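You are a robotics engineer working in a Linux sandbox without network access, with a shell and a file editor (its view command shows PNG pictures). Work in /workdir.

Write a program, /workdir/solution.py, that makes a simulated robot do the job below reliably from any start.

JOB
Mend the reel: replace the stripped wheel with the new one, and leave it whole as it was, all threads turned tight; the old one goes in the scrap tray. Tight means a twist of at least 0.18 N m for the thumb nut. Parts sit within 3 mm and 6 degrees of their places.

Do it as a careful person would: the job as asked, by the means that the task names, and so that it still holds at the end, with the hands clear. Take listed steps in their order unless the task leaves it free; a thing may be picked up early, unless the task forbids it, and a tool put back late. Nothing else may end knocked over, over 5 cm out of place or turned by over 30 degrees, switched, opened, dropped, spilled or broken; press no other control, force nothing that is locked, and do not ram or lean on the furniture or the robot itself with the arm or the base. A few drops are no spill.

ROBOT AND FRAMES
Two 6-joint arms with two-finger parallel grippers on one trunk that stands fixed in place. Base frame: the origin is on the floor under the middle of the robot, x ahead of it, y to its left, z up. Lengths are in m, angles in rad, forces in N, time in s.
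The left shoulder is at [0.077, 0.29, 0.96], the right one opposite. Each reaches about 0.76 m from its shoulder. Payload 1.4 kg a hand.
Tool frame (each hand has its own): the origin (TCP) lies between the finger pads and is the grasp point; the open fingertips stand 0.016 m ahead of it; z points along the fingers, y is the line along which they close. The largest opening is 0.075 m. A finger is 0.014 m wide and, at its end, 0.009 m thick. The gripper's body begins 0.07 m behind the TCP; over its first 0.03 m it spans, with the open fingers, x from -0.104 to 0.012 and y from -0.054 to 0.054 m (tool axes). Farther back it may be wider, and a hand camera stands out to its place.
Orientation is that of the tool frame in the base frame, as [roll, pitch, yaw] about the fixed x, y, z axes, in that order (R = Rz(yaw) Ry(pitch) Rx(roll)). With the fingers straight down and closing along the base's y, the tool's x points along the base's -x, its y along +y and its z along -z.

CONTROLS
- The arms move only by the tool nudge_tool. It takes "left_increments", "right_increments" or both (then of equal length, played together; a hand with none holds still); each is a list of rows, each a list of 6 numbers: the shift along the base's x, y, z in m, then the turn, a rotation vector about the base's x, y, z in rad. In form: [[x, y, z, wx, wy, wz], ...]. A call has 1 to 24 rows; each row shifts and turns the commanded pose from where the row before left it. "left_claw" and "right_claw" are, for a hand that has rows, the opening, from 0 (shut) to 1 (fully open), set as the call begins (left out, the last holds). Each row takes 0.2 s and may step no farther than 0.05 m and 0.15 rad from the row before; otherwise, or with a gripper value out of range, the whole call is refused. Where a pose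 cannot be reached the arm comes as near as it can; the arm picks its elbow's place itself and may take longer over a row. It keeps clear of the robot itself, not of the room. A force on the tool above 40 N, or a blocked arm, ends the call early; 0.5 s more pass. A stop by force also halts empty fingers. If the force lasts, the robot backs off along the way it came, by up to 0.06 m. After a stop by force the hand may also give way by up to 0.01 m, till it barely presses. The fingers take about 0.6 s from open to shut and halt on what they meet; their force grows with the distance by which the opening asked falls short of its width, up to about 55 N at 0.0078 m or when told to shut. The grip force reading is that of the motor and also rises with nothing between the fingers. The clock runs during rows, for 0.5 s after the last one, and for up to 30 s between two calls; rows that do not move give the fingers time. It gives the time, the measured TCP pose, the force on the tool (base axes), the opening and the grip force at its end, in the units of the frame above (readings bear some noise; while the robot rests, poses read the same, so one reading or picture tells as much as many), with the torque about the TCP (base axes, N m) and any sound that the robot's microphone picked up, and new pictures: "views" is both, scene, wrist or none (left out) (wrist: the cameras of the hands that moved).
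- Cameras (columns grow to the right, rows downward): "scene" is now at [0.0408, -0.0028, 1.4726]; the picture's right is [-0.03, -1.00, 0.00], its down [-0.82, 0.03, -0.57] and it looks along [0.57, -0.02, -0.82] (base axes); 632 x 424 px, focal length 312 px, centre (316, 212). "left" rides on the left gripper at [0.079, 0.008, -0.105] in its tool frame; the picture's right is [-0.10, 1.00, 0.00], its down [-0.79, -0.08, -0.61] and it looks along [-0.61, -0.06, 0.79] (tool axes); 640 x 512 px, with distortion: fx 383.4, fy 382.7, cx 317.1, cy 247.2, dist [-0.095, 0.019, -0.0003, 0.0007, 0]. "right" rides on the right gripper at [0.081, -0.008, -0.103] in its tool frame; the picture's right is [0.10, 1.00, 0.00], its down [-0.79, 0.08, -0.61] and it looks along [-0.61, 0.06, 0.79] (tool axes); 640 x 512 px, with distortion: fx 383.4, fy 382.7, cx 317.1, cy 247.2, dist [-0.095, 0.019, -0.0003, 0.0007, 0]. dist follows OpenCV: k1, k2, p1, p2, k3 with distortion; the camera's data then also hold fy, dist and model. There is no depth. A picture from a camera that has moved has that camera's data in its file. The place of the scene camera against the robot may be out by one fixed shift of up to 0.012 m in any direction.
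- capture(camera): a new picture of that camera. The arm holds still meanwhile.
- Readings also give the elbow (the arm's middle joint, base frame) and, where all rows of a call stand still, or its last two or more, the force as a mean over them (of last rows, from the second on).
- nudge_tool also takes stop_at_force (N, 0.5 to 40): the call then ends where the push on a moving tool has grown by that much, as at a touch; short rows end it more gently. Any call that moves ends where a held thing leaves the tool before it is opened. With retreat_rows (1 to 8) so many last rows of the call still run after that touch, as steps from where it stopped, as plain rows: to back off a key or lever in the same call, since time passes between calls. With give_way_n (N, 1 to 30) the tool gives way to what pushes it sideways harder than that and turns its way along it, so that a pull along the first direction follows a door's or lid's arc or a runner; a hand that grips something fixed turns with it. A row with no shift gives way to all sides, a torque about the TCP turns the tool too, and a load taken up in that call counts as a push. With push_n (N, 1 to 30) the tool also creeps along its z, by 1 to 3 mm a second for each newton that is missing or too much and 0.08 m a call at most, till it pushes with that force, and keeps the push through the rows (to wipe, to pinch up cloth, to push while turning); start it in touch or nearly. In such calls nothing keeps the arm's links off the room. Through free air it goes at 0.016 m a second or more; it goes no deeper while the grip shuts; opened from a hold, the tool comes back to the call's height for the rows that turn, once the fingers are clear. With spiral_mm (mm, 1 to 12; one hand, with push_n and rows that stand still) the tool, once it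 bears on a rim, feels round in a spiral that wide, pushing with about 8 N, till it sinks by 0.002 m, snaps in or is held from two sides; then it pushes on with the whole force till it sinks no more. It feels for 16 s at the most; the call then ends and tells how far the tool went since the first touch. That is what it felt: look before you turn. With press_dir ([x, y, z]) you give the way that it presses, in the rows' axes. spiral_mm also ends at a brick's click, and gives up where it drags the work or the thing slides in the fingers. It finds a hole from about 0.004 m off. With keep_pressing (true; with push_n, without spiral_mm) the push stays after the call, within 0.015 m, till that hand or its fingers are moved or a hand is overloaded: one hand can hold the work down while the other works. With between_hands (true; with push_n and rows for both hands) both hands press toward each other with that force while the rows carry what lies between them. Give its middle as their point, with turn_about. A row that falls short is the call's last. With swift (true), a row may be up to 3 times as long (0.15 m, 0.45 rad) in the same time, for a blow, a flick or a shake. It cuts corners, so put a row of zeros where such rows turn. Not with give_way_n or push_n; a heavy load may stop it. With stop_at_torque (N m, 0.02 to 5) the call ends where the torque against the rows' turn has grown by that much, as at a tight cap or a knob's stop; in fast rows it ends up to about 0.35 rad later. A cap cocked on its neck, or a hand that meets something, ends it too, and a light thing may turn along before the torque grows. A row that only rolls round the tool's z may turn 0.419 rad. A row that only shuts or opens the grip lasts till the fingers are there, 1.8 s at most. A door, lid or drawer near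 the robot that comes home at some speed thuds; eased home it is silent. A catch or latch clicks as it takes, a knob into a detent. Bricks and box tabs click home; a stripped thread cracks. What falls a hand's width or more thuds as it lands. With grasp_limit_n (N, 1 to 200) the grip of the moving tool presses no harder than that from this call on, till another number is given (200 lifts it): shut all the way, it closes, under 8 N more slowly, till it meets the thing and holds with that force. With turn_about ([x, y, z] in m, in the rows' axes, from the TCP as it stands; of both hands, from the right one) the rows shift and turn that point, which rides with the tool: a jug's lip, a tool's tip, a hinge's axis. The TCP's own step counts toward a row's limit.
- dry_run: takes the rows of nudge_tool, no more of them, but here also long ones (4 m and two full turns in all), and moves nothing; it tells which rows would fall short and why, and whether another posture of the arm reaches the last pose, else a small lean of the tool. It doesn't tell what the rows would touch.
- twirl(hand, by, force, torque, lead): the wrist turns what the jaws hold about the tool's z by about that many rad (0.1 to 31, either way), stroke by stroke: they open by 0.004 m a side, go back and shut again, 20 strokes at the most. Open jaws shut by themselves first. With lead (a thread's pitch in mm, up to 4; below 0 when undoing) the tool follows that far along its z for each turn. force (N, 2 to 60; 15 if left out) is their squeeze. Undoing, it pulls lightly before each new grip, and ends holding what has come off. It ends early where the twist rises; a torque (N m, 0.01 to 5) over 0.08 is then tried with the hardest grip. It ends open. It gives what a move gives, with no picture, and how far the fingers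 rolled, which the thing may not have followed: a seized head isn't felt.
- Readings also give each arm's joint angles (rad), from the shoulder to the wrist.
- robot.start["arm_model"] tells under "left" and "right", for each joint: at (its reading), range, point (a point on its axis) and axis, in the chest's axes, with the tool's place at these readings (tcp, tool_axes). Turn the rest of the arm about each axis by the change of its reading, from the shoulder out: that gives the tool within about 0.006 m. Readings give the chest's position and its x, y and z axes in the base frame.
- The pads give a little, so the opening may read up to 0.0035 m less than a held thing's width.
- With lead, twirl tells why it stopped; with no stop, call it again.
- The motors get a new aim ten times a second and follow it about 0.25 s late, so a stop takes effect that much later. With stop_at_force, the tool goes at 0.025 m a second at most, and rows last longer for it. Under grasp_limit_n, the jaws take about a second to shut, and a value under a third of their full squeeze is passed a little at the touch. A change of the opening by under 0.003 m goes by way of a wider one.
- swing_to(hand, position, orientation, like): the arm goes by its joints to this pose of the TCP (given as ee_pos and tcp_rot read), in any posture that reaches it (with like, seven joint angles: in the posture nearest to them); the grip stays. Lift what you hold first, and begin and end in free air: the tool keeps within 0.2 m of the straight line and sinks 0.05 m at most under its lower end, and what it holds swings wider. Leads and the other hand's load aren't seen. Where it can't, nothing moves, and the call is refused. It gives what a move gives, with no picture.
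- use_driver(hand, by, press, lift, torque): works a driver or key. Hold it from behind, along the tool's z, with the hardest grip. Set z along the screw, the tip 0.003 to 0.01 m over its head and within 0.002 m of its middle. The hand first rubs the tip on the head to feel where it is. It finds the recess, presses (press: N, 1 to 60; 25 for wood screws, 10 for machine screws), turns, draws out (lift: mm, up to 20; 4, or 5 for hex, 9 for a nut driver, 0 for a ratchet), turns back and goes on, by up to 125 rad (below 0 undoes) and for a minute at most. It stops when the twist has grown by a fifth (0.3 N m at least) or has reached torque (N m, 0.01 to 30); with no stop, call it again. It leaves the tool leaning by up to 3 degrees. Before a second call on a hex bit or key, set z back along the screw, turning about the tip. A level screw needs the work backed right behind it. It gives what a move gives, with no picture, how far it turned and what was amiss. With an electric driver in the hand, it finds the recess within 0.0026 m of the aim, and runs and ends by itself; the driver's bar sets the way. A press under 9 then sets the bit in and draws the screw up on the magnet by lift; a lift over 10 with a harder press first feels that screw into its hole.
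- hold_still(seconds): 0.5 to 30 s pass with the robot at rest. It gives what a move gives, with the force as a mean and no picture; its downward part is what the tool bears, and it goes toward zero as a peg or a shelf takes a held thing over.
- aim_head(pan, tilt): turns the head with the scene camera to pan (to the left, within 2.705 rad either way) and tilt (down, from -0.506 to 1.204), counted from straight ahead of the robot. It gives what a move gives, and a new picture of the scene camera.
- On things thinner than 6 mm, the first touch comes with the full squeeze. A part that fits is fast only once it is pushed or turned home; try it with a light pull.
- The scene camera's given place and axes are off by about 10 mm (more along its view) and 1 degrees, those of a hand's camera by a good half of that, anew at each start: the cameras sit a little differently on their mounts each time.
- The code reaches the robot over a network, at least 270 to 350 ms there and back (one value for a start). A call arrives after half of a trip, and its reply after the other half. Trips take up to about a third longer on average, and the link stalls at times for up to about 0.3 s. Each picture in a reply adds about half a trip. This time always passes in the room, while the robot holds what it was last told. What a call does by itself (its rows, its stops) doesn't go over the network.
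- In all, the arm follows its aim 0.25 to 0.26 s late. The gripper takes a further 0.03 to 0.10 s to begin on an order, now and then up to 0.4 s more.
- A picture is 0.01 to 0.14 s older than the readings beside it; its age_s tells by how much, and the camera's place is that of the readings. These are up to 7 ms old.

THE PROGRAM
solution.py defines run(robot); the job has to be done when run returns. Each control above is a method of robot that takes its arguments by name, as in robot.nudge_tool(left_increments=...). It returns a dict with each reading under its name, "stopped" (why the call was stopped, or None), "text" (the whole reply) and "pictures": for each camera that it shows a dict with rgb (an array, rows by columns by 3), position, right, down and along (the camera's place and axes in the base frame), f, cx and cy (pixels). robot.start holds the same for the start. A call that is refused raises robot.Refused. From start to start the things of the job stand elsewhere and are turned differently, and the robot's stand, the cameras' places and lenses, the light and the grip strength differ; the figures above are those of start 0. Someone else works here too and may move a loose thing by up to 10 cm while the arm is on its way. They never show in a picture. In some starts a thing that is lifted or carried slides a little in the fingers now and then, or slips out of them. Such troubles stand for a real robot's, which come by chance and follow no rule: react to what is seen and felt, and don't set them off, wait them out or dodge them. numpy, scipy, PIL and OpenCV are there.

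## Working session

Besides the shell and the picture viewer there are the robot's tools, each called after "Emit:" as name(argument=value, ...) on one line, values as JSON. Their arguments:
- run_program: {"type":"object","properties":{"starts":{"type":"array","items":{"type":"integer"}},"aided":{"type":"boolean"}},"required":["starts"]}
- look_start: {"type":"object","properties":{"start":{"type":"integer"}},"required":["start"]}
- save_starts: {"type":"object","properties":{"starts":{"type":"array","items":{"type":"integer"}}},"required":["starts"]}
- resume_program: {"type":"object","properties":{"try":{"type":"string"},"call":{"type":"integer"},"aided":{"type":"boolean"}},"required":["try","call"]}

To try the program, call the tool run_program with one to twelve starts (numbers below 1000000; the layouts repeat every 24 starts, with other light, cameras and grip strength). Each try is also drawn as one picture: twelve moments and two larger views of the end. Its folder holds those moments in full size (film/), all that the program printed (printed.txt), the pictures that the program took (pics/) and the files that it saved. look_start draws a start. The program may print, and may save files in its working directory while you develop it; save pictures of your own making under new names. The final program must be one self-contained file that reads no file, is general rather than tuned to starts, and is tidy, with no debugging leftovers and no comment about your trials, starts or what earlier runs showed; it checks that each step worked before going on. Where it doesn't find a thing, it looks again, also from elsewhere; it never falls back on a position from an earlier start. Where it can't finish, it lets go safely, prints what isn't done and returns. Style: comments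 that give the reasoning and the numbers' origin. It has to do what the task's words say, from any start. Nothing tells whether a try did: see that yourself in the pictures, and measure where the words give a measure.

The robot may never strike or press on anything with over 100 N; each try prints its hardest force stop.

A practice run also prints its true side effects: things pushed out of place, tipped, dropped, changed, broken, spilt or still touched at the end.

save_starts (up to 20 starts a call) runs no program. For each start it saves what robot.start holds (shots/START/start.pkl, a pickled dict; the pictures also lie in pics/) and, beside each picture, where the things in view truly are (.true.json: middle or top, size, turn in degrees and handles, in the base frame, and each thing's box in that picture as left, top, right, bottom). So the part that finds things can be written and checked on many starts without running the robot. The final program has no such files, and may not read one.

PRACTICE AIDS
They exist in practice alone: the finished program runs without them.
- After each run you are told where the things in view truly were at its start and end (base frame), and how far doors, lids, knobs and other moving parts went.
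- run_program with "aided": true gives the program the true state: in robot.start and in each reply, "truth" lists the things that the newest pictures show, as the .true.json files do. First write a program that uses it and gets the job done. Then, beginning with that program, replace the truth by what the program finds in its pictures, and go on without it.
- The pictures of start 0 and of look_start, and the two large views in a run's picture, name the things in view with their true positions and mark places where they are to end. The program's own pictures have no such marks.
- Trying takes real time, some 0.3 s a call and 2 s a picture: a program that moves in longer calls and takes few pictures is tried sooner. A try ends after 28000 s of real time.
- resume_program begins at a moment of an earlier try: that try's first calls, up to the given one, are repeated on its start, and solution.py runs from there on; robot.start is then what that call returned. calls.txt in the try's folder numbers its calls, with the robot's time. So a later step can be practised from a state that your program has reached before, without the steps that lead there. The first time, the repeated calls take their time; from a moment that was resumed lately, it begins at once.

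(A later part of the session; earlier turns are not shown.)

```bash
cd /workdir && cat build.sh && wc -l src/*.py ex/*.py && cat src/a_geom.py src/b_vision.py
```

```text
#!/bin/bash
cd /workdir; cat src/[a-z]_*.py > lib.py
if [ "$1" = final ]; then cp lib.py solution.py; else cat lib.py ex/dev.py > solution.py; fi
   167 src/a_geom.py
   235 src/b_vision.py
   323 src/c_models.py
   298 src/d_arm.py
   140 src/e_bench.py
   797 src/f_job.py
    94 ex/arm0.py
   108 ex/dev.py
    42 ex/drop.py
    15 ex/e1.py
    19 ex/e2.py
    23 ex/jam.py
    26 ex/spiral.py
  2287 total
from functools import partial
from itertools import islice, product

import cv2
import numpy as np
from scipy import ndimage
from scipy.linalg import block_diag
from scipy.spatial.transform import Rotation

MM = 0.001
DEG = np.pi / 180
UP = np.array([0.0, 0.0, 1.0])
FINGERS_DOWN = np.diag([-1.0, 1.0, -1.0])


# ------------------------------------------------------------------------------ geometry

def turn(vector):
    return cv2.Rodrigues(np.asarray(vector, float))[0]


def turn_of(matrix):
    return Rotation.from_matrix(matrix).as_rotvec()


def pose(rotation=np.eye(3), place=(0, 0, 0)):
    result = np.eye(4)
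    result[:3, :3], result[:3, 3] = rotation, place
    return result


def inverse(frame):
    return pose(frame[:3, :3].T, -frame[:3, :3].T @ frame[:3, 3])


def carry(frame, points):
    return np.asarray(points, float) @ frame[:3, :3].T + frame[:3, 3]


def gap(goal, now):
    """Shift and turn (six numbers, outer axes) that lead from one pose to another."""
    return np.r_[goal[:3, 3] - now[:3, 3], turn_of(goal[:3, :3] @ now[:3, :3].T)]


def moved(frame, step):
    return pose(turn(step[3:]) @ frame[:3, :3], frame[:3, 3] + step[:3])


def unit(vectors):
    vectors = np.asarray(vectors, float)
    return vectors / np.maximum(np.linalg.norm(vectors, axis=-1, keepdims=True), 1e-12)


def squared_up(matrix):
    return Rotation.from_matrix(matrix).as_matrix()


def wrapped(angle):
    return (angle + np.pi) % (2 * np.pi) - np.pi


def heading(angle):
    return np.stack([np.cos(angle), np.sin(angle), np.zeros_like(angle)], -1)


def bearing(vector):
    return np.arctan2(vector[1], vector[0])


def upright(place, yaw=0.0):
    return pose(turn(yaw * UP), place)


def shifted(frame, shift):
    return pose(frame[:3, :3], frame[:3, 3] + shift)


def swung(frame, rotation, pivot):
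    """The frame, turned by a rotation vector about a point."""
    matrix = turn(rotation)
    return pose(matrix, pivot - matrix @ pivot) @ frame


def tilt_of(frame):
    return np.arccos(frame[2, 2].clip(-1, 1))


def levelled(frame):
    """The frame, stood upright by the shortest turn."""
    return pose(turn(unit(np.cross(frame[:3, 2], UP)) * tilt_of(frame)) @ frame[:3, :3], frame[:3, 3])


def spread(shifts, turns, axes=np.eye(3)):
    """Covariance of a pose, from one sigma along and about each of the axes."""
    both = np.kron(np.eye(2), axes)
    return both @ np.diag(np.r_[np.ones(3) * shifts, np.ones(3) * turns] ** 2) @ both.T


def circle(count):
    return heading(2 * np.pi * (np.arange(count) + 0.5) / count)


def cylinder(radius, low, high):
    return np.r_[radius * circle(24) + low * UP, radius * circle(24) + high * UP]


def box(xs, ys, zs):
    return np.array([[x, y, z] for x in xs for y in ys for z in zs], float)


def lattice(*halves_and_steps):
    axes = [step * np.arange(-round(half / step), round(half / step) + 1) for half, step in halves_and_steps]
    return np.stack(np.meshgrid(*axes, indexing="ij"), -1).reshape(-1, len(axes))


class Chain:
    """Kinematics of one arm, from the robot's own arm model."""

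    def __init__(self, start, side):
        model = start["arm_model"][side]
        self.used = [i for i, (low, high) in enumerate(model["range"]) if high > low]
        self.zero = np.array(model["at"])[self.used]
        self.low, self.high = np.array(model["range"])[self.used].T
        self.points = np.array(model["point"])[self.used] + start["chest position"]
        self.axes = unit(np.array(model["axis"])[self.used])
        self.tool = pose(squared_up(np.array(model["tool_axes"]).T),
                         np.add(model["tcp"], start["chest position"]))

    def forward(self, joints):
        """Tool pose, and the place and direction of every joint's axis."""
        frame, points, axes = np.eye(4), [], []
        for axis, point, angle in zip(self.axes, self.points, joints - self.zero):
            points.append(carry(frame, point))
            axes.append(frame[:3, :3] @ axis)
            rotation = turn(axis * angle)
            frame = frame @ pose(rotation, point - rotation @ point)
        return frame @ self.tool, np.array(points), np.array(axes)

    def tool_at(self, joints):
        return self.forward(joints)[0]

    def jacobian(self, joints):
        tool, points, axes = self.forward(joints)
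        return tool, np.hstack([np.cross(axes, tool[:3, 3] - points), axes]).T

    def solve(self, goal, joints):
        """Joint angles for a pose, range ignored; None where the arm is too short."""
        joints = np.array(joints, float)
        for _ in range(50):
            tool, jacobian = self.jacobian(joints)
            error = gap(goal, tool)
            if np.abs(error).max() < 1e-6:
                return joints
            step = np.linalg.solve(jacobian.T @ jacobian + 1e-6 * np.eye(6), jacobian.T @ error)
            joints += step * min(1.0, 0.3 / np.abs(step).max())
        return None

    def facing(self, joints, goal):
        """The same joints, with the last one rolled so that the tool faces much as it does at goal."""
        tool, _, axes = self.forward(joints)
        return joints + np.eye(6)[5] * (gap(goal, tool)[3:] @ axes[5])

    def slack(self, joints):
        """Angle left to the nearest end of any joint's range."""
        return -1.0 if joints is None else np.minimum(joints - self.low, self.high - joints).min()


# ------------------------------------------------------------------------------ pictures

class View:
    """A picture with its lens and the camera's pose (x right, y down, z along the view)."""

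    def __init__(self, picture, frame=None):
        self.rgb = np.asarray(picture["rgb"])[..., :3].astype(np.float32)
        self.tones = 16 * np.sqrt(self.rgb)  # spreads the darks, where the nut and fingers are
        self.height, self.width = self.rgb.shape[:2]
        self.lens = np.array([[picture["f"], 0, picture["cx"]],
                              [0, picture.get("fy", picture["f"]), picture["cy"]], [0, 0, 1.0]])
        self.distortion = np.array(picture.get("dist", np.zeros(5)), float)
        axes = np.array([picture["right"], picture["down"], picture["along"]]).T
        self.frame = pose(squared_up(axes), picture["position"]) if frame is None else frame
        self.hidden = np.zeros((self.height, self.width), np.uint8)

    @property
    def eye(self):
        return self.frame[:3, 3]

    def project(self, points):
        local = (np.asarray(points, float) - self.eye) @ self.frame[:3, :3]
        depth = np.maximum(local[..., 2], 1e-3)
        x, y = local[..., 0] / depth, local[..., 1] / depth
        k1, k2, p1, p2, k3 = self.distortion
        r2 = np.minimum(x * x + y * y, 2.0)  # the polynomial holds only near the picture
        bend = 1 + r2 * (k1 + r2 * (k2 + r2 * k3))
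        u = x * bend + 2 * p1 * x * y + p2 * (r2 + 2 * x * x)
        v = y * bend + 2 * p2 * x * y + p1 * (r2 + 2 * y * y)
        return np.stack([u * self.lens[0, 0] + self.lens[0, 2],
                         v * self.lens[1, 1] + self.lens[1, 2]], -1)

    def on_level(self, pixel, level):
        """The point at a height that a pixel shows."""
        ray = self.frame[:3, :3] @ np.append(cv2.undistortPoints(np.array([[pixel]], float), self.lens, self.distortion), 1)
        return self.eye + ray * (level - self.eye[2]) / min(ray[2], -0.1)

    def at(self, image, pixels):
        u, v = np.moveaxis(np.round(pixels.clip(0, [self.width - 1, self.height - 1])).astype(int), -1, 0)
        return image[v, u]

    def shows(self, pixels, border=3):
        inside = ((pixels >= border) & (pixels < np.array([self.width, self.height]) - border)).all(-1)
        return inside & (self.at(self.hidden, pixels) == 0)

    def mask_of(self, points, grow=0):
        """The pixels that the convex body with these corners covers."""
        mask = np.zeros_like(self.hidden)
        hull = cv2.convexHull(np.round(self.project(points).clip(-4000, 4000)).astype(np.int32))
        cv2.fillConvexPoly(mask, hull, 1)
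        if grow:
            cv2.polylines(mask, [hull], True, 1, 2 * grow)
        return mask

    def share_of(self, colour, points):
        """The share of the points in sight that have a colour, and how many are in sight."""
        pixels = self.project(points)
        seen = self.shows(pixels)
        return (self.at(colour(self.rgb), pixels) & seen).sum() / max(seen.sum(), 1), seen.sum()


# The colours are ratios of channels, which hold through changes of exposure and a mild cast.

def channels(rgb):
    return np.moveaxis(rgb + 1, -1, 0)


def teal(rgb):
    red, green, blue = channels(rgb)
    return (green > 1.12 * red) & (blue > 1.12 * red) & (blue < 1.4 * green) & (green > 30)


def warm(rgb):
    red, green, blue = channels(rgb)
    return (red > 1.15 * green) & (red > 1.4 * blue) & (red > 60)


def orange(rgb):
    red, green, blue = channels(rgb)
    return warm(rgb) & (green - blue > 0.13 * (red - blue))


def scarlet(rgb):
    return warm(rgb) & ~orange(rgb)


def azure(rgb):
    red, green, blue = channels(rgb)
    return (blue > 1.4 * green) & (blue > 1.6 * red) | (blue > 235) & (blue > 1.3 * red)


def brown(rgb):
    red, green, blue = channels(rgb)
    return (red > 1.05 * green) & (red > 1.2 * blue) & (red < 1.7 * green) & (red < 225)


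def pale(rgb):
    return (rgb.min(-1) > 115) & (rgb.min(-1) > 0.75 * rgb.max(-1))


def black(rgb):
    return (rgb.max(-1) < 125) & (rgb[..., 0] > 0.82 * rgb[..., 1]) & (rgb[..., 0] < 1.5 * rgb[..., 1] + 8)


# ------------------------------------------------------------------------------ fitting outlines

class Edge:
    """Points along an edge of a model, in the model's own frame.

    along is the edge's direction. In a grey image, across points to the edge's darker side; in a
    colour image any change of colour counts. least is the weakest step, in levels per pixel, that
    passes for the edge, and scatter is how far in pixels a point may lie off by chance.
    """

    def __init__(self, points, along, across, image, least=3.0, scatter=0.4):
        self.points, self.along, self.across = points, along, across
        self.image, self.least, self.scatter = image, least, scatter

    def only(self, keep):
        return Edge(self.points[keep], self.along[keep], self.across[keep], self.image, self.least,
                    self.scatter)

    def in_picture(self, view, frame):
        pixels = view.project(carry(frame, self.points))
        tangent = view.project(carry(frame, self.points + 1e-4 * self.along)) - pixels
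        side = view.project(carry(frame, self.points + 1e-4 * self.across)) - pixels
        normals = unit(tangent[:, ::-1] * [-1, 1])
        return pixels, normals * np.where((normals * side).sum(1) < 0, -1, 1)[:, None]

    def strength(self, step):
        return step if self.image.ndim == 2 else np.sqrt((step ** 2).mean(-1))

    def search(self, view, frame, reach):
        """The strongest step across each point within reach pixels, to a fraction of a pixel."""
        pixels, normals = self.in_picture(view, frame)
        offsets = np.arange(-reach - 1, reach + 1.01, 0.25)
        places = (pixels[:, None] + offsets[:, None] * normals[:, None]).clip(-9, 4000).astype(np.float32)
        profile = cv2.remap(self.image, places, None, cv2.INTER_LINEAR, borderMode=cv2.BORDER_REPLICATE)
        step = self.strength(ndimage.gaussian_filter1d(profile[:, :-4] - profile[:, 4:], 1.5, axis=1))
        rows, best = np.arange(len(step)), step[:, 1:-1].argmax(1) + 1
        before, peak, after = (step[rows, best + k] for k in (-1, 0, 1))
        bow = np.minimum(before - 2 * peak + after, -1e-9)
        offset = offsets[best + 2] + 0.25 * (0.5 * (before - after) / bow).clip(-1, 1)
        found = pixels + offset[:, None] * normals
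        visible = view.shows(pixels)
        good = visible & view.shows(found) & (peak > self.least) & (peak >= np.maximum(before, after))
        return found, normals, visible, good


def line_edge(start, end, across, count, image, **options):
    start, end = np.asarray(start, float), np.asarray(end, float)
    share = 0.08 + 0.84 * (np.arange(count)[:, None] + 0.5) / count  # corners are rounded
    return Edge(start + share * (end - start), np.tile(unit(end - start), (count, 1)),
                np.tile(across, (count, 1)), image, **options)


def round_edge(radius, centre, count, image, darker_outside=True, **options):
    radial = circle(count)
    return Edge(radius * radial + centre, np.cross(UP, radial), radial if darker_outside else -radial,
                image, **options)


def joined(edges):
    first = edges[0]
    return Edge(*(np.concatenate([getattr(edge, name) for edge in edges])
                  for name in ("points", "along", "across")), first.image, first.least, first.scatter)


class Fit:
    """Pose of a model whose edges lie on the picture's edges.

    edges_at(frame) gives the edges that can be seen with the model at that pose. The pose may leave
    the guess as covariance allows, turning about pivot. The search narrows through reaches, and
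    points that disagree with the rest lose their weight. Blur makes a thing look larger or smaller
    than it is, by about the share swell; that must not be taken for its distance.
    """

    def __init__(self, view, edges_at, guess, covariance, reaches, start=None, pivot=None, swell=1e-4):
        pivot = guess[:3, 3] if pivot is None else pivot
        prior = np.linalg.inv(block_diag(covariance, swell ** 2))

        def frame_of(y):
            return shifted(swung(guess, y[3:6], pivot), y[:3])

        offset = np.eye(4) if start is None else start @ inverse(guess)
        x = np.r_[carry(offset, pivot) - pivot, turn_of(offset[:3, :3]), 0.0]
        self.frame, self.covariance, self.count, self.share, self.strain = guess, covariance, 0, 0.0, 0.0
        self.found, self.agrees = np.zeros((0, 2)), np.zeros(0, bool)
        for reach in reaches:
            edges = [edge for edge in edges_at(frame_of(x)) if len(edge.points)]
            if not edges:
                return
            searches = [edge.search(view, frame_of(x), reach) for edge in edges]
            found, normals, visible, good = (np.concatenate(column) for column in zip(*searches))
            points = np.concatenate([edge.points for edge in edges])
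            scatter = np.concatenate([np.full(len(edge.points), edge.scatter) for edge in edges])

            def misfit(y):
                swollen = points + y[6] * (points - points.mean(0))
                return ((view.project(carry(frame_of(y), swollen)) - found) * normals).sum(1)

            slopes = np.stack([(misfit(x + 1e-6 * axis) - misfit(x)) / 1e-6 for axis in np.eye(7)], 1)
            for ease in (1.0, 0.6, 0.3, 0.2, 0.2):
                error = misfit(x)
                weights = good / (1 + (error / np.maximum(ease * reach, scatter)) ** 2) ** 2
                # Neighbours on an edge err together: about four points tell as much as one.
                weights /= 4 * scatter ** 2
                stiffness = slopes.T @ (slopes * weights[:, None]) + prior
                x = x - np.linalg.solve(stiffness, slopes.T @ (weights * error) + prior @ x)
        agrees = good & (np.abs(misfit(x)) < 2.5 * scatter)
        self.frame, self.covariance = frame_of(x), np.linalg.inv(stiffness)[:6, :6]
        self.count, self.share = int(agrees.sum()), agrees.sum() / max(visible.sum(), 1)
        self.strain = np.sqrt(x @ prior @ x)
        self.found, self.agrees = found[good], agrees[good]


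def best_of(view, edges_at, frames, shifts, cap=6.0, blur=1.5):
    """That one of frames, moved by that one of shifts, at which the model's edges show best."""
    slopes, best = {}, (-np.inf, frames[0])
    for frame in frames:
        score = np.zeros(len(shifts))
        for edge in edges_at(frame):
            if id(edge.image) not in slopes:
                smooth = cv2.GaussianBlur(edge.image, (0, 0), blur)
                slopes[id(edge.image)] = np.stack([cv2.Sobel(smooth, cv2.CV_32F, *order) / -8
                                                   for order in ((1, 0), (0, 1))], -1)
            normals = edge.in_picture(view, frame)[1].astype(np.float32)
            pixels = view.project(carry(frame, edge.points)[None] + shifts[:, None])
            step = np.einsum("sp...k,pk->sp...", view.at(slopes[id(edge.image)], pixels), normals)
            score += (edge.strength(step).clip(-cap, cap) * view.shows(pixels)).sum(1)
        if score.max() > best[0]:
            best = score.max(), shifted(frame, shifts[score.argmax()])
    return best[1]
```

```bash
cd /workdir && cat src/c_models.py src/d_arm.py
```

```text
# ------------------------------------------------------------------------------ the gripper

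# Outline of the two fingers as the right hand's camera sees them (tool axes, jaws shut), triangulated
# from pictures at several openings, with the points to take on each stretch. The left hand is its
# mirror image.
FINGER_OUTLINES = (
    (1, np.array([[6.7, 25.9, -57.8], [6.3, 7.0, -11.8], [6.2, 2.45, 14.6], [5.95, 0.0, 15.65],
                  [-5.1, 0.0, 15.6], [-17.5, -0.15, 1.1], [-36.4, 1.35, -18.85]]) * MM,
     (12, 8, 1, 4, 4, 9)),
    (-1, np.array([[3.8, -25.1, -59.9], [6.0, -23.4, -49.6], [6.05, -7.5, -11.8], [5.85, -2.9, 14.85],
                   [6.2, -0.2, 15.7], [-4.75, -0.05, 15.2], [-17.45, -0.1, 1.65],
                   [-35.5, -1.35, -18.15]]) * MM,
     (3, 12, 8, 1, 4, 4, 9)))
FULL_OPENING, FINGERTIP = 75 * MM, 16 * MM
JAW_ROOM = 16 * MM  # how much wider than a part the jaws open
PINCH = np.array([0, 0, 9.5 * MM])  # where the pads take a part: 6.5 mm behind the fingertips


def finger_outlines(side, opening):
    mirror = [1, -1, 1] if side == "left" else [1, 1, 1]
    return [((corners + [0, sign * opening / 2, 0]) * mirror, counts)
            for sign, corners, counts in FINGER_OUTLINES]


def hand_points(opening):
    """Points on the outside of the fingers, the gripper's body, the wrist and the camera."""
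    half = opening / 2
    return np.r_[box((-0.006, 0.007), (-half - 0.004, -half, half, half + 0.004), (0.016,)),
                 box((-0.017, 0.007), (-half - 0.008, -half, half, half + 0.008), (0.001,)),
                 box((-0.037, 0.007), (-half - 0.013, half + 0.013), (-0.02,)),
                 box((-0.104, -0.046, 0.012), (-0.06, 0, 0.06), (-0.065, -0.1, -0.16)),
                 box((0.06, 0.08, 0.1), (-0.025, 0, 0.025), (-0.09, -0.125))]


def strikes(points, width):
    """Whether the hand, reaching in to shut on something width wide, meets any of the points (tool axes)."""
    x, y, behind = points[:, 0], np.abs(points[:, 1]), FINGERTIP - points[:, 2]
    fingers = ((behind > 0) & (x < 7 * MM) & (x > -6 * MM - 0.9 * behind) &
               (y > width / 2 + 1.5 * MM) & (y < (width + JAW_ROOM) / 2 + 5 * MM + behind / 4))
    body = (behind > 75 * MM) & (x > -0.11) & (x < 0.018) & (y < 0.065)
    camera = (behind > 100 * MM) & (x > 0) & (x < 0.105) & (y < 0.03)
    return (fingers | body | camera).any()


def backed(tool, distance):
    return shifted(tool, -distance * tool[:3, 2])


def grip_pose(point, yaw, lean):
    """The tool's pose with its pinch at a point and its fingers leaning toward the bearing yaw."""
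    rotation = turn(yaw * UP) @ turn([0, -lean, 0]) @ FINGERS_DOWN
    return pose(rotation, point - rotation @ PINCH)


def design_seat(side):
    """The hand camera's pose in the tool frame as drawn; each one really sits about 5 mm off."""
    sign = 1 if side == "left" else -1
    along, right = np.array([-0.6094, -0.0597 * sign, 0.7906]), np.array([-0.0975 * sign, 0.9952, 0])
    return pose(squared_up(np.array([right, np.cross(along, right), along]).T),
                [0.0795, 0.0078 * sign, -0.1046])


def find_seat(picture, side, opening):
    """Fits the dark fingers' outline; gives the camera's true pose in the tool frame, and the fit."""
    view = View(picture, design_seat(side))
    darkness = -view.tones.max(-1)
    edges = []
    for corners, counts in finger_outlines(side, opening):
        middle = corners[[1, -2]].mean(0)
        for start, end, count in zip(corners, corners[1:], counts):
            across = np.cross(end - start, start - view.eye)
            across *= np.sign(across @ (start - middle))
            edges.append(line_edge(start, end, unit(across), count, darkness, least=5, scatter=0.25))
    outline = joined(edges)
    shifts = lattice((15 * MM, 0.75 * MM), (15 * MM, 0.75 * MM), (22 * MM, 2 * MM)) @ view.frame[:3, :3].T
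    start = best_of(view, lambda frame: [outline.only(slice(None, None, 2))], [np.eye(4)], shifts, cap=5)
    fit = Fit(view, lambda frame: [outline], np.eye(4), spread(10 * MM, 0.8 * DEG), (6, 4, 2, 2), start,
              pivot=view.eye)
    return inverse(fit.frame) @ view.frame, fit


def hide_gripper(view, tool, side, opening):
    for corners, _ in finger_outlines(side, opening):
        root = corners[[0, -1]] + [[0, 0, -5 * MM], [-25 * MM, 0, -30 * MM]]
        pixels = view.project(carry(tool, np.r_[root[:1], corners, root[1:]]))
        outline = [np.round(pixels).astype(np.int32)]
        cv2.fillPoly(view.hidden, outline, 1)
        cv2.polylines(view.hidden, outline, True, 1, 5)
    view.hidden |= view.mask_of(carry(tool, box((-0.09, 0.012), (-0.07, 0.07), (-0.1, -0.055))), 3)


# ------------------------------------------------------------------------------ the reel's parts

class Part:
    """A round part, in a frame at the middle of its underside. Measures are given in mm.

    tubes (inner radius, outer radius, low, high) make up its bulk. rims (radius, height) and flanks
    (radius, low, high) are the edges that show, low_rims those that show only from below, and faces
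    (radius, height) are rings in its colour.
    handles (height, least width, most width) are where it can be held, the usual one first. rests
    (tilt, leeway, in degrees) are the ways it can lie on the bench, the nearest to upright first. It
    belongs at the height seat in the jig.
    """

    def __init__(self, name, tubes, rims, flanks, faces, low_rims=(), colour=pale, handles=((0, 0, 0),),
                 rests=(), seat=0, toothed=False):
        self.name, self.colour, self.toothed = name, colour, toothed
        self.tubes, self.rims, self.low_rims, self.flanks = (np.array(rows) * MM
                                                             for rows in (tubes, rims, low_rims, flanks))
        self.skin = np.concatenate([radius * circle(24) + height * UP for radius, height in faces]) * MM
        self.handles, self.rests, self.seat = np.array(handles) * MM, np.array(rests) * DEG, seat * MM
        self.grip, _, self.width = self.handles[0]
        self.radius, self.top = self.tubes[:, 1].max(), self.tubes[:, 3].max()
        self.hull = np.concatenate([cylinder(*tube[1:]) for tube in self.tubes])
        self.bulk = np.concatenate([cylinder(radius, low, high) for inner, outer, low, high in self.tubes
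                                    for radius in np.linspace(outer, inner, 6)])

    def covers(self, frame, points, eye, grow):
        """Which of the points the part, standing at frame, hides from the eye."""
        start = carry(inverse(frame), points)
        ray = carry(inverse(frame), eye) - start
        nearest = -(start[:, :2] * ray[:, :2]).sum(1) / np.maximum((ray[:, :2] ** 2).sum(1), 1e-12)
        covered = np.zeros(len(start), bool)
        for inner, outer, low, high in self.tubes:
            ends = np.sort([(level - start[:, 2]) / ray[:, 2] for level in (low - grow, high + grow)], 0)
            enters, leaves = ends.clip(0.004, 1)  # a point does not hide itself
            first, least, last = (np.linalg.norm(start[:, :2] + share[:, None] * ray[:, :2], axis=1)
                                  for share in (enters, nearest.clip(enters, leaves), leaves))
            covered |= (leaves > enters) & (least < outer + grow) & (np.maximum(first, last) > inner - grow)
        return covered

    def edges(self, view, frame, others=(), teeth=True):
        eye = carry(inverse(frame), view.eye)
        options = dict(image=view.tones, least=2.5)
        below = eye[2] < 0
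        edges = [round_edge(radius, height * UP, int(14 + radius / (0.7 * MM)), **options)
                 for radius, height in [*self.rims, *(self.low_rims if below else ())]]
        for radius, low, high in self.flanks:
            for sign in (-1, 1):
                out = heading(bearing(eye) + sign * np.arccos(radius / max(np.hypot(*eye[:2]), radius)))
                edges.append(line_edge(radius * out + low * UP, radius * out + high * UP, out,
                                       int((high - low) / (2 * MM)), **options))
        if self.toothed and teeth:
            for angle in np.arange(TEETH) * TOOTH:
                tip, root, last_root = (radius * heading(angle + ahead) + (0 if below else DISC_TOP) * UP
                                        for radius, ahead in ((TIP_RADIUS, 0), (ROOT_RADIUS, 0), (ROOT_RADIUS, -TOOTH)))
                edges += [line_edge(last_root, tip, heading(angle), 2, **options),
                          line_edge(root, tip, heading(angle + np.pi / 2), 1, **options)]
        outline = joined(edges)
        points = carry(frame, outline.points)
        covered = self.covers(frame, points, view.eye, -0.8 * MM)
        return [uncovered(outline.only(~covered), frame, view, others)]

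    def find(self, view, guess, covariance, others=(), pivot=None, starts=None):
        """Fits the part near a guess, after a search over three sigma of its place."""
        variances, axes = np.linalg.eigh(covariance[:3, :3])
        # Along the view a shift changes little in the picture, so it may be sought in longer steps.
        sight = unit(guess[:3, 3] - view.eye)
        steps = 0.7 * MM / np.maximum(np.linalg.norm(np.cross(axes.T, sight), axis=1), 0.2)
        halves = 3 * np.sqrt(variances)
        if np.prod(2 * halves / steps + 1) > 12000:
            halves[np.abs(axes.T @ sight).argmax() if variances[0] > 0.3 * variances[2] else 0] = 0
        start = best_of(view, lambda frame: self.edges(view, frame, others, teeth=False), starts or [guess],
                        lattice(*zip(halves, steps)) @ axes.T, cap=5, blur=1.2)
        if self.toothed:
            phases = [start @ upright((0, 0, 0), angle) for angle in np.linspace(-0.45, 0.5, 20) * TOOTH]
            start = best_of(view, lambda frame: self.edges(view, frame, others), phases, np.zeros((1, 3)))
        fit = Fit(view, lambda frame: self.edges(view, frame, others), guess, covariance, (4, 3, 2, 1.5),
                  start, pivot, swell=0.15 * MM / self.radius)
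        skin = carry(fit.frame, self.skin)
        for part, place in [(self, fit.frame), *others]:
            skin = skin[~part.covers(place, skin, view.eye, -0.8 * MM)]
        tint, in_sight = view.share_of(self.colour, skin)
        # The hand's shadow dulls the colours, so a trace of them does where the outline is beyond doubt.
        least = 0.1 if fit.count >= 45 and fit.share >= 0.7 else 0.35
        fit.sure = fit.count >= 20 and fit.share >= 0.45 and tint >= least and in_sight >= 5
        return fit

    def fits_round(self, view, place, known=()):
        """The fits of a part that lies any way up near a place, or at one of the known poses; best first."""
        fits = [self.refit(view, frame) for frame in [*known, *self.guesses(view, place)]]
        return sorted((fit for fit in fits if fit.sure), key=lambda fit: -fit.count * fit.share)

    def middle_of(self, frame):
        return carry(frame, self.top / 2 * UP)

    def guesses(self, view, place, count=20):
        """The poses, near a place and any way up, whose silhouettes best match the patches of its colour."""
        shrink, scored = 4, []
        near = view.mask_of(place + box(*[(-60 * MM, 60 * MM)] * 2, (0, 70 * MM)))[::shrink, ::shrink] > 0
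        patch = cv2.blur(np.float32(self.colour(view.rgb) & (view.hidden == 0)), (shrink, shrink))[::shrink, ::shrink]
        for height in np.array([10, 30, 55]) * MM:
            middle = place + height * UP
            u, v = np.round(view.project(middle)).astype(int)
            half = shrink * int(1.6 * view.lens[0, 0] * self.radius / np.linalg.norm(middle - view.eye) / shrink + 2)
            for rotation in ALL_WAYS_UP:
                frame = pose(rotation, middle - rotation[:, 2] * self.top / 2)
                shape = np.max([view.mask_of(carry(frame, cylinder(*tube[1:]))) for tube in self.tubes], 0)
                shape = cv2.getRectSubPix(np.float32(shape), (2 * half + 1,) * 2, (float(u), float(v)))
                shape = cv2.blur(shape, (shrink, shrink))[::shrink, ::shrink]
                # The overlap of the two, against their union in the neighbourhood.
                common, around = (cv2.filter2D(patch, -1, kernel, borderType=cv2.BORDER_CONSTANT)
                                  for kernel in (shape, cv2.dilate(shape, np.ones((5, 5)))))
                score = near * common / (shape.sum() + around - common)
                row, column = np.unravel_index(score.argmax(), score.shape)
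                scored.append((score.max(), shifted(frame, view.on_level((column * shrink, row * shrink), middle[2]) - middle)))
        upright_ones = scored[::len(ALL_WAYS_UP)]
        return [frame for _, frame in upright_ones + sorted(scored, key=lambda entry: -entry[0])[:count]]

    def refit(self, view, frame):
        """Fits the part again and again from a rough pose, each time from where the last fit led."""
        for shift, angle in ((4 * MM, 10 * DEG), (2 * MM, 5 * DEG)):
            sight = unit(frame[:3, 3] - view.eye)
            doubt = spread(shift / 2.5, [angle, angle, TOOTH if self.toothed else 1e-3], frame[:3, :3])
            doubt[:3, :3] += np.outer(sight, sight) * shift ** 2
            fit = self.find(view, frame, doubt, pivot=self.middle_of(frame))
            frame = fit.frame
        return fit


def uncovered(edge, frame, view, others):
    """What is left of an edge behind the other parts, given with their poses."""
    for part, place in others:
        edge = edge.only(~part.covers(place, carry(frame, edge.points), view.eye, 0.7 * MM))
    return edge


def taken_along(others, old, new):
    return [(part, new @ inverse(old) @ place) for part, place in others]


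# Evenly over the sphere, about 15 degrees apart.
ALL_WAYS_UP = [turn(np.arccos(height) * heading(2.39996 * index)) for index, height in enumerate(np.linspace(1, -1, 160))]

# All measures are from pictures of the parts from several sides, scaled by the lid's 80 mm. Heights
# in the jig count from the bench. Rims are a little less than the bulk, as their edges are broken.
TEETH, TIP_RADIUS, ROOT_RADIUS, DISC_TOP = 18, 25.3 * MM, 20.9 * MM, 6.1 * MM
TOOTH = 2 * np.pi / TEETH
WHEEL_SHAPE = dict(tubes=[(5.3, 25, 0, 6.5), (5.3, 12, 6.5, 25.5)],
                   rims=[(11.57, 25.2), (5.76, 25.5), (11.9, 6.9)], flanks=[(11.85, 9, 23)],
                   low_rims=[(5.5, 0)], faces=[(8.7, 25), (11.9, 16), (17, 6.5), (14, 0)],
                   handles=[(18, 24, 24), (3.3, 42, 51)], rests=[(0, 50), (124, 12)], seat=18, toothed=True)
OLD_WHEEL = Part("stripped wheel", colour=brown, **WHEEL_SHAPE)
NEW_WHEEL = Part("new wheel", colour=azure, **WHEEL_SHAPE)
LID = Part("lid", tubes=[(5.3, 36.5, 0, 5), (5.3, 40, 5, 7.5), (5.3, 13.2, 7.5, 23)],
           rims=[(40.16, 7.43), (13.48, 9.3), (12.31, 23), (5.32, 22.9)], flanks=[(13.39, 10, 21)],
           low_rims=[(40, 5), (36.5, 0), (5.3, 0)], faces=[(30, 8), (25, 0)], 
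           handles=[(18.5, 26, 26)], rests=[(0, 50)], seat=39)
NUT = Part("thumb nut", tubes=[(4.1, 8, 0, 6), (4.1, 14, 6, 15)],
< truncated lines 250-313 >
... red the top outshines flanks, bench and screws
    screws = joined([round_edge(SCREW_RADIUS, centre, 12, red, darker_outside=False, least=8, scatter=0.3)
                     for centre in SCREWS])
    lug = view.mask_of(carry(rough.frame, LUG), 2)
    edges = [uncovered(edge.only(view.at(lug, edge.in_picture(view, rough.frame)[0]) == 0), rough.frame,
                       view, taken_along(others, guess, rough.frame)) for edge in (PLATE.rim(red), screws)]
    fit = Fit(view, lambda frame: edges, guess, covariance, (7, 4, 3, 2), rough.frame, pivot)
    fit.sure = fit.count >= 20 and fit.share >= 0.75
    return fit


# ------------------------------------------------------------------------------ one arm

class Trouble(Exception):
    """A step did not go as it should; the message says what was seen."""


class Misreading:
    """How far the tool truly is from where the motors read it, learnt from pictures of the plate.

    A Gaussian process: zero errors, sag and backlash of the joints and a shift of the whole scene hold
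    everywhere, and a smaller share only in like postures. lash tells where in its backlash each joint
    stands, from -1 to 1.
    """

    ZERO = np.array([0.6, 0.8, 0.8, 2.0, 2.0, 2.5]) * DEG
    SAG = np.array([0, 1.2, 1.2, 2.0, 0, 0]) * DEG  # per metre of lever
    LOCAL = np.array([0.06, 0.07, 0.09, 0.18, 0.18, 0.2]) * DEG
    BACKLASH = np.array([2.5, 0.5, 0.5, 0.5, 1.5, 1.5]) * 1e-3  # the arm's weight takes it up in three joints

    def __init__(self, chain):
        self.chain, self.fixes = chain, []
        self.kernel, self.weights, self.backlash = None, None, np.zeros(6)

    def features(self, joints, lash):
        tool, points, _ = self.chain.forward(joints)
        jacobian = self.chain.jacobian(joints)[1]
        levers = np.linalg.norm((tool[:3, 3] - points)[:, :2], axis=1)
        scene = np.c_[12 * MM * np.eye(6)[:, :3], np.r_[np.cross(UP, tool[:3, 3] - [0.45, 0, 0]), UP] * DEG]
        seat = np.kron(np.diag([1 * MM, 0.4 * DEG]), tool[:3, :3])
        return (np.c_[jacobian * self.BACKLASH * lash, jacobian * self.ZERO, jacobian * self.SAG * levers,
                      scene, seat], jacobian, joints)

    def likeness(self, one, other):
        near = np.exp(-0.5 * (((one[2] - other[2]) / [0.4, 0.3, 0.3, 0.4, 0.4, 0.9]) ** 2).sum())
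        return one[0] @ other[0].T + (one[1] * near * self.LOCAL ** 2) @ other[1].T

    def learn(self, joints, lash, error, covariance):
        # Of the fixes from much the same posture only the latest stay, so that the list is short.
        alike = [fix for fix in self.fixes if np.abs(fix[0][2] - joints).max() < 0.05]
        kept = [fix for fix in self.fixes if not any(fix is old for old in alike[:-3])]
        self.fixes = kept[-30:] + [(self.features(joints, lash), error, covariance)]
        self.kernel = np.block([[self.likeness(one[0], other[0]) + (one[2] if one is other else 0)
                                 for other in self.fixes] for one in self.fixes])
        self.weights = np.linalg.solve(self.kernel, np.concatenate([fix[1] for fix in self.fixes]))
        shares = self.weights @ np.concatenate([fix[0][0][:, :6] for fix in self.fixes])
        self.backlash = self.BACKLASH * shares.clip(0, 2)

    def expected(self, joints, lash):
        if not self.fixes:
            return np.zeros(6)
        here = self.features(joints, lash)
        return np.hstack([self.likeness(here, fix[0]) for fix in self.fixes]) @ self.weights

    def doubt(self, joints, lash):
        here = self.features(joints, lash)
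        if not self.fixes:
            return self.likeness(here, here)
        cross = np.hstack([self.likeness(here, fix[0]) for fix in self.fixes])
        return self.likeness(here, here) - cross @ np.linalg.solve(self.kernel, cross.T)


class Friction:
    """How far the command has to lead each joint, tracked by a Kalman filter.

    A joint moves only once its command leads it by some play, which is its friction over its stiffness.
    The filter's other six states are the error in our count of the command, which sags and drifts.
    """

    SCATTER = np.r_[[0.6 * MM] * 3, [2.5e-3] * 3]  # of the tool, from one like move to the next
    SAG = 8e-3  # a centimetre at the tool comes to about this in the joints

    def __init__(self):
        self.play = np.array([2.5, 12, 7.5, 3.7, 3.7, 4]) * 1e-3  # typical, in rad
        self.covariance = np.diag(np.r_[[self.SAG] * 6, 0.4 * self.play] ** 2)

    def lose_count(self):
        self.covariance[:6, :6] += np.eye(6) * self.SAG ** 2

    def drift(self, way, jacobian):
        shift, angle = np.linalg.norm(way[:3]), np.linalg.norm(way[3:])
        sigma = np.linalg.pinv(jacobian) * np.repeat([0.3 * MM + 0.003 * shift, 5e-4 + 0.001 * angle], 3)
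        # Friction grows with the load on a joint, so the play changes with the posture.
        self.covariance += block_diag(sigma @ sigma.T, np.diag((self.play * (0.02 + min(shift, 0.1))) ** 2))

    def learn(self, ways, lead, jacobian):
        """Takes in the lead of the joints that ran; gives by how much the command was miscounted."""
        used = ways != 0
        scatter = np.linalg.pinv(jacobian) * self.SCATTER
        noise = (scatter @ scatter.T + 1e-6 * np.eye(6))[np.ix_(used, used)]
        slopes = np.c_[np.eye(6), np.diag(ways)][used]
        gain = self.covariance @ slopes.T @ np.linalg.inv(slopes @ self.covariance @ slopes.T + noise)
        change = gain @ (lead - ways * self.play)[used]
        self.play = np.maximum(self.play + change[6:], 5e-4)
        self.covariance = self.covariance - gain @ slopes @ self.covariance
        return change[:6]


def line(start, goal, step, least=2):
    """Poses on the straight way to a goal, a row apart. The last rows slow down."""
    way = gap(goal, start)
    count = int(max(np.ceil(np.linalg.norm(way[:3]) / step), np.ceil(np.linalg.norm(way[3:]) / 0.1), least))
    return [moved(start, share * way) for share in eased(count)]


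def eased(count):
    return np.r_[np.arange(1, count), count - 0.35, count] / count


class Arm:
    """Moves the true tool, not the read one, and makes up for the friction in the joints.

    Every path is worked out in the joints, and each joint is given its lead in the way that it runs.
    """

    LASH = 2.5e-3  # half of the backlash of the first joint, the only one where it counts for much
    STILL = np.array([0.7, 0.7, 0.8, 1.5, 1.5, 2.5]) * 1e-3  # a joint is not stirred for less: 0.3 mm at the tool

    def __init__(self, robot, side):
        self.robot, self.side = robot, side
        self.chain = Chain(robot.start, side)
        self.shoulder = self.chain.points[0]
        self.misreading, self.friction = Misreading(self.chain), Friction()
        self.lash, self.part, self.handle = np.zeros(6), None, None
        self.joints, self.seat, self.opening, self.twist, self.tool = None, None, FULL_OPENING, 0.0, None
        self.note(robot.start)
        self.aim = self.chain.tool_at(self.joints)

    def note(self, reply):
        """Takes in the readings. The tool's pose has more digits than the angles and sharpens them."""
        joints = np.array(reply[self.side + "_joint angles"])[self.chain.used]
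        tool, jacobian = self.chain.jacobian(joints)
        read = pose(Rotation.from_euler("xyz", reply[self.side + "_tcp_rot"]).as_matrix(), reply[self.side + "_ee_pos"])
        weights = 1 / np.r_[[1e-4] * 3, [6e-4] * 3]
        joints = joints + np.linalg.lstsq(np.r_[jacobian * weights[:, None], np.eye(6) / 7e-4],
                                          np.r_[gap(read, tool) * weights, np.zeros(6)], rcond=None)[0]
        if self.joints is not None:
            self.lash = (self.lash - (joints - self.joints) / self.LASH).clip(-1, 1)
        self.joints = joints
        self.opening, self.twist = reply[self.side + "_width"], reply[self.side + "_ft_torque"][2]
        self.tool = self.true_tool()

    def true_tool(self):
        return moved(self.chain.tool_at(self.joints), self.misreading.expected(self.joints, self.lash))

    @property
    def pinch(self):
        return carry(self.tool, PINCH)

    @property
    def doubt(self):
        return self.misreading.doubt(self.joints, self.lash)

    def correct(self, true_tool, covariance):
        self.misreading.learn(self.joints, self.lash, gap(true_tool, self.chain.tool_at(self.joints)), covariance)
        self.tool = self.true_tool()

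    def joints_for(self, goal, joints, rounds=2):
        for _ in range(rounds):
            error = self.misreading.expected(joints, self.lash)
            joints = self.chain.solve(moved(goal, -error), joints)
            if joints is None:
                break
        return joints

    def reaches(self, goal):
        """Whether a pose is within reach, with 12 mm and some angle in every joint to spare."""
        outward = unit(goal[:3, 3] - self.shoulder)
        guess = np.array([bearing(outward), 0.6, 1.4, 0.6, np.pi / 2, 0])
        joints = self.joints_for(shifted(goal, 12 * MM * outward), self.chain.facing(guess, goal))
        return self.chain.slack(joints) > 0.07

    def send(self, rows, opening=None, **options):
        options[self.side + "_increments"] = [[float(value) for value in row] for row in rows]
        if opening is not None:
            options[self.side + "_claw"] = float(opening / FULL_OPENING)
        before = self.tool
        reply = self.robot.nudge_tool(**options)
        self.note(reply)
        self.friction.drift(gap(self.tool, before), self.chain.jacobian(self.joints)[1])
        for row in rows:
            self.aim = moved(self.aim, row)
        if reply["stopped"]:  # the robot then takes the measured pose for its command
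            self.aim = self.chain.tool_at(self.joints)
            self.friction.lose_count()
        if self.part and not self.holds():
            part, self.part = self.part, None
            raise Trouble(f"the {part.name} has slipped out of the fingers")
        return reply["stopped"]

    def rows_through(self, commands):
        aim, rows = self.aim, []
        for joints in commands:
            row = gap(self.chain.tool_at(joints), aim)
            parts = int(max(np.linalg.norm(row[:3]) / 0.048, np.linalg.norm(row[3:]) / 0.149)) + 1
            rows += [row / parts] * parts
            aim = moved(aim, row)
        return rows + [np.zeros(6)]

    def follow(self, poses, free=True, **options):
        """Runs through poses; gives why the robot stopped on the way, if it did.

        Only a move in free air tells about the friction: in touch with something, a lead is a force.
        """
        joints = anchor = turned_at = self.joints
        ways, commands = np.zeros(6), []
        for goal in poses:
            joints = self.joints_for(goal, joints)
            if self.chain.slack(joints) < 0:
                raise Trouble(f"the {self.side} arm cannot reach {goal[:3, 3].round(3)}")
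            change = joints - anchor
            turns = (np.abs(change) > self.STILL) & (ways * change <= 0)
            ways, turned_at = np.where(turns, np.sign(change), ways), np.where(turns, anchor, turned_at)
            anchor = np.where(ways * change > 0, joints, anchor)
            take_up = np.abs(ways) * (ways + self.lash) * self.misreading.backlash
            commands.append(anchor + take_up + ways * self.friction.play)
        rows = self.rows_through(commands)
        for first in range(0, len(rows), 24):
            stopped = self.send(rows[first:first + 24], **options)
            if stopped:
                return stopped
        ran = ways * (self.joints - turned_at)
        self.lash = np.where(ran > 2 * self.LASH, -ways, self.lash)
        self.tool = self.true_tool()
        if free:
            telling = np.maximum(ran, ways * (anchor + take_up - turned_at)) > 1.2e-3
            miscount = self.friction.learn(ways * telling, commands[-1] - self.joints,
                                           self.chain.jacobian(self.joints)[1])
            self.aim = self.chain.tool_at(commands[-1] - miscount)
        return None

    def run(self, poses, **options):
        stopped = self.follow(poses, **options)
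        if stopped:
            raise Trouble(f"the {self.side} arm was stopped: {stopped}")

    def go(self, goal, step=20 * MM):
        self.run(line(self.tool, goal, step))

    def miss(self, goal):
        """How far the pinch is from where it is at goal. Height counts half, a degree as half a mm."""
        return max(np.linalg.norm((carry(goal, PINCH) - self.pinch) * [1, 1, 0.5]),
                   np.linalg.norm(gap(goal, self.tool)[3:]) * 0.5 * MM / DEG)

    def settle(self, goal, within=0.8 * MM, tries=4):
        for _ in range(tries):
            if self.miss(goal) < within:
                break
            self.go(goal, 6 * MM)

    def lower(self, goal, step=4 * MM, beyond=2.5 * MM):
        """Feels its way straight down to a pose and a little beyond; gives the height left above it.

        The arm gives by about 1.5 mm for each newton, so a step that is held up presses gently.
        """
        height, stalls = self.tool[2, 3] - goal[2, 3], 0
        for _ in range(40):
            if height < -beyond or stalls == 2:
                break
            stride = 5.5 * MM if stalls else np.clip(height, 3.5 * MM, step)
            self.run(line(self.tool, shifted(goal, (height - stride) * UP), 3 * MM), free=False)
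            sunk, height = height - (self.tool[2, 3] - goal[2, 3]), self.tool[2, 3] - goal[2, 3]
            stalls = stalls + 1 if sunk < 0.3 * stride else 0
        return height

    def rise(self, height, step=8 * MM, free=True):
        """Goes straight up in steps, each of which takes back what the one before strayed."""
        start = self.tool
        for share in np.linspace(0, 1, int(np.ceil(height / step)) + 1)[1:]:
            self.run(line(self.tool, shifted(start, share * height * UP), 4 * MM), free=free)

    def open(self, opening):
        self.send([np.zeros(6)] * 3, opening)

    def squeeze(self, force):
        self.send([np.zeros(6)] * 4, 0.0, grasp_limit_n=force)

    def grasp(self, part, handle, force):
        self.handle = handle
        self.squeeze(force)
        self.part = part if self.holds() else None
        return self.part is part

    def release(self, opening):
        """First takes the command back to where the joints are, so that the hand does not jump."""
        self.part = None
        self.send(self.rows_through([self.joints])[:-1])
        self.open(opening)

    def holds(self):
        """The pads give, so a held part reads up to 3.5 mm under its width."""
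        return self.handle[1] - 5 * MM < self.opening < self.handle[2] + 2.5 * MM

    def look(self):
        view = View(self.robot.capture(camera=self.side)["pictures"][self.side], self.tool @ self.seat)
        hide_gripper(view, self.tool, self.side, self.opening)
        return view
```

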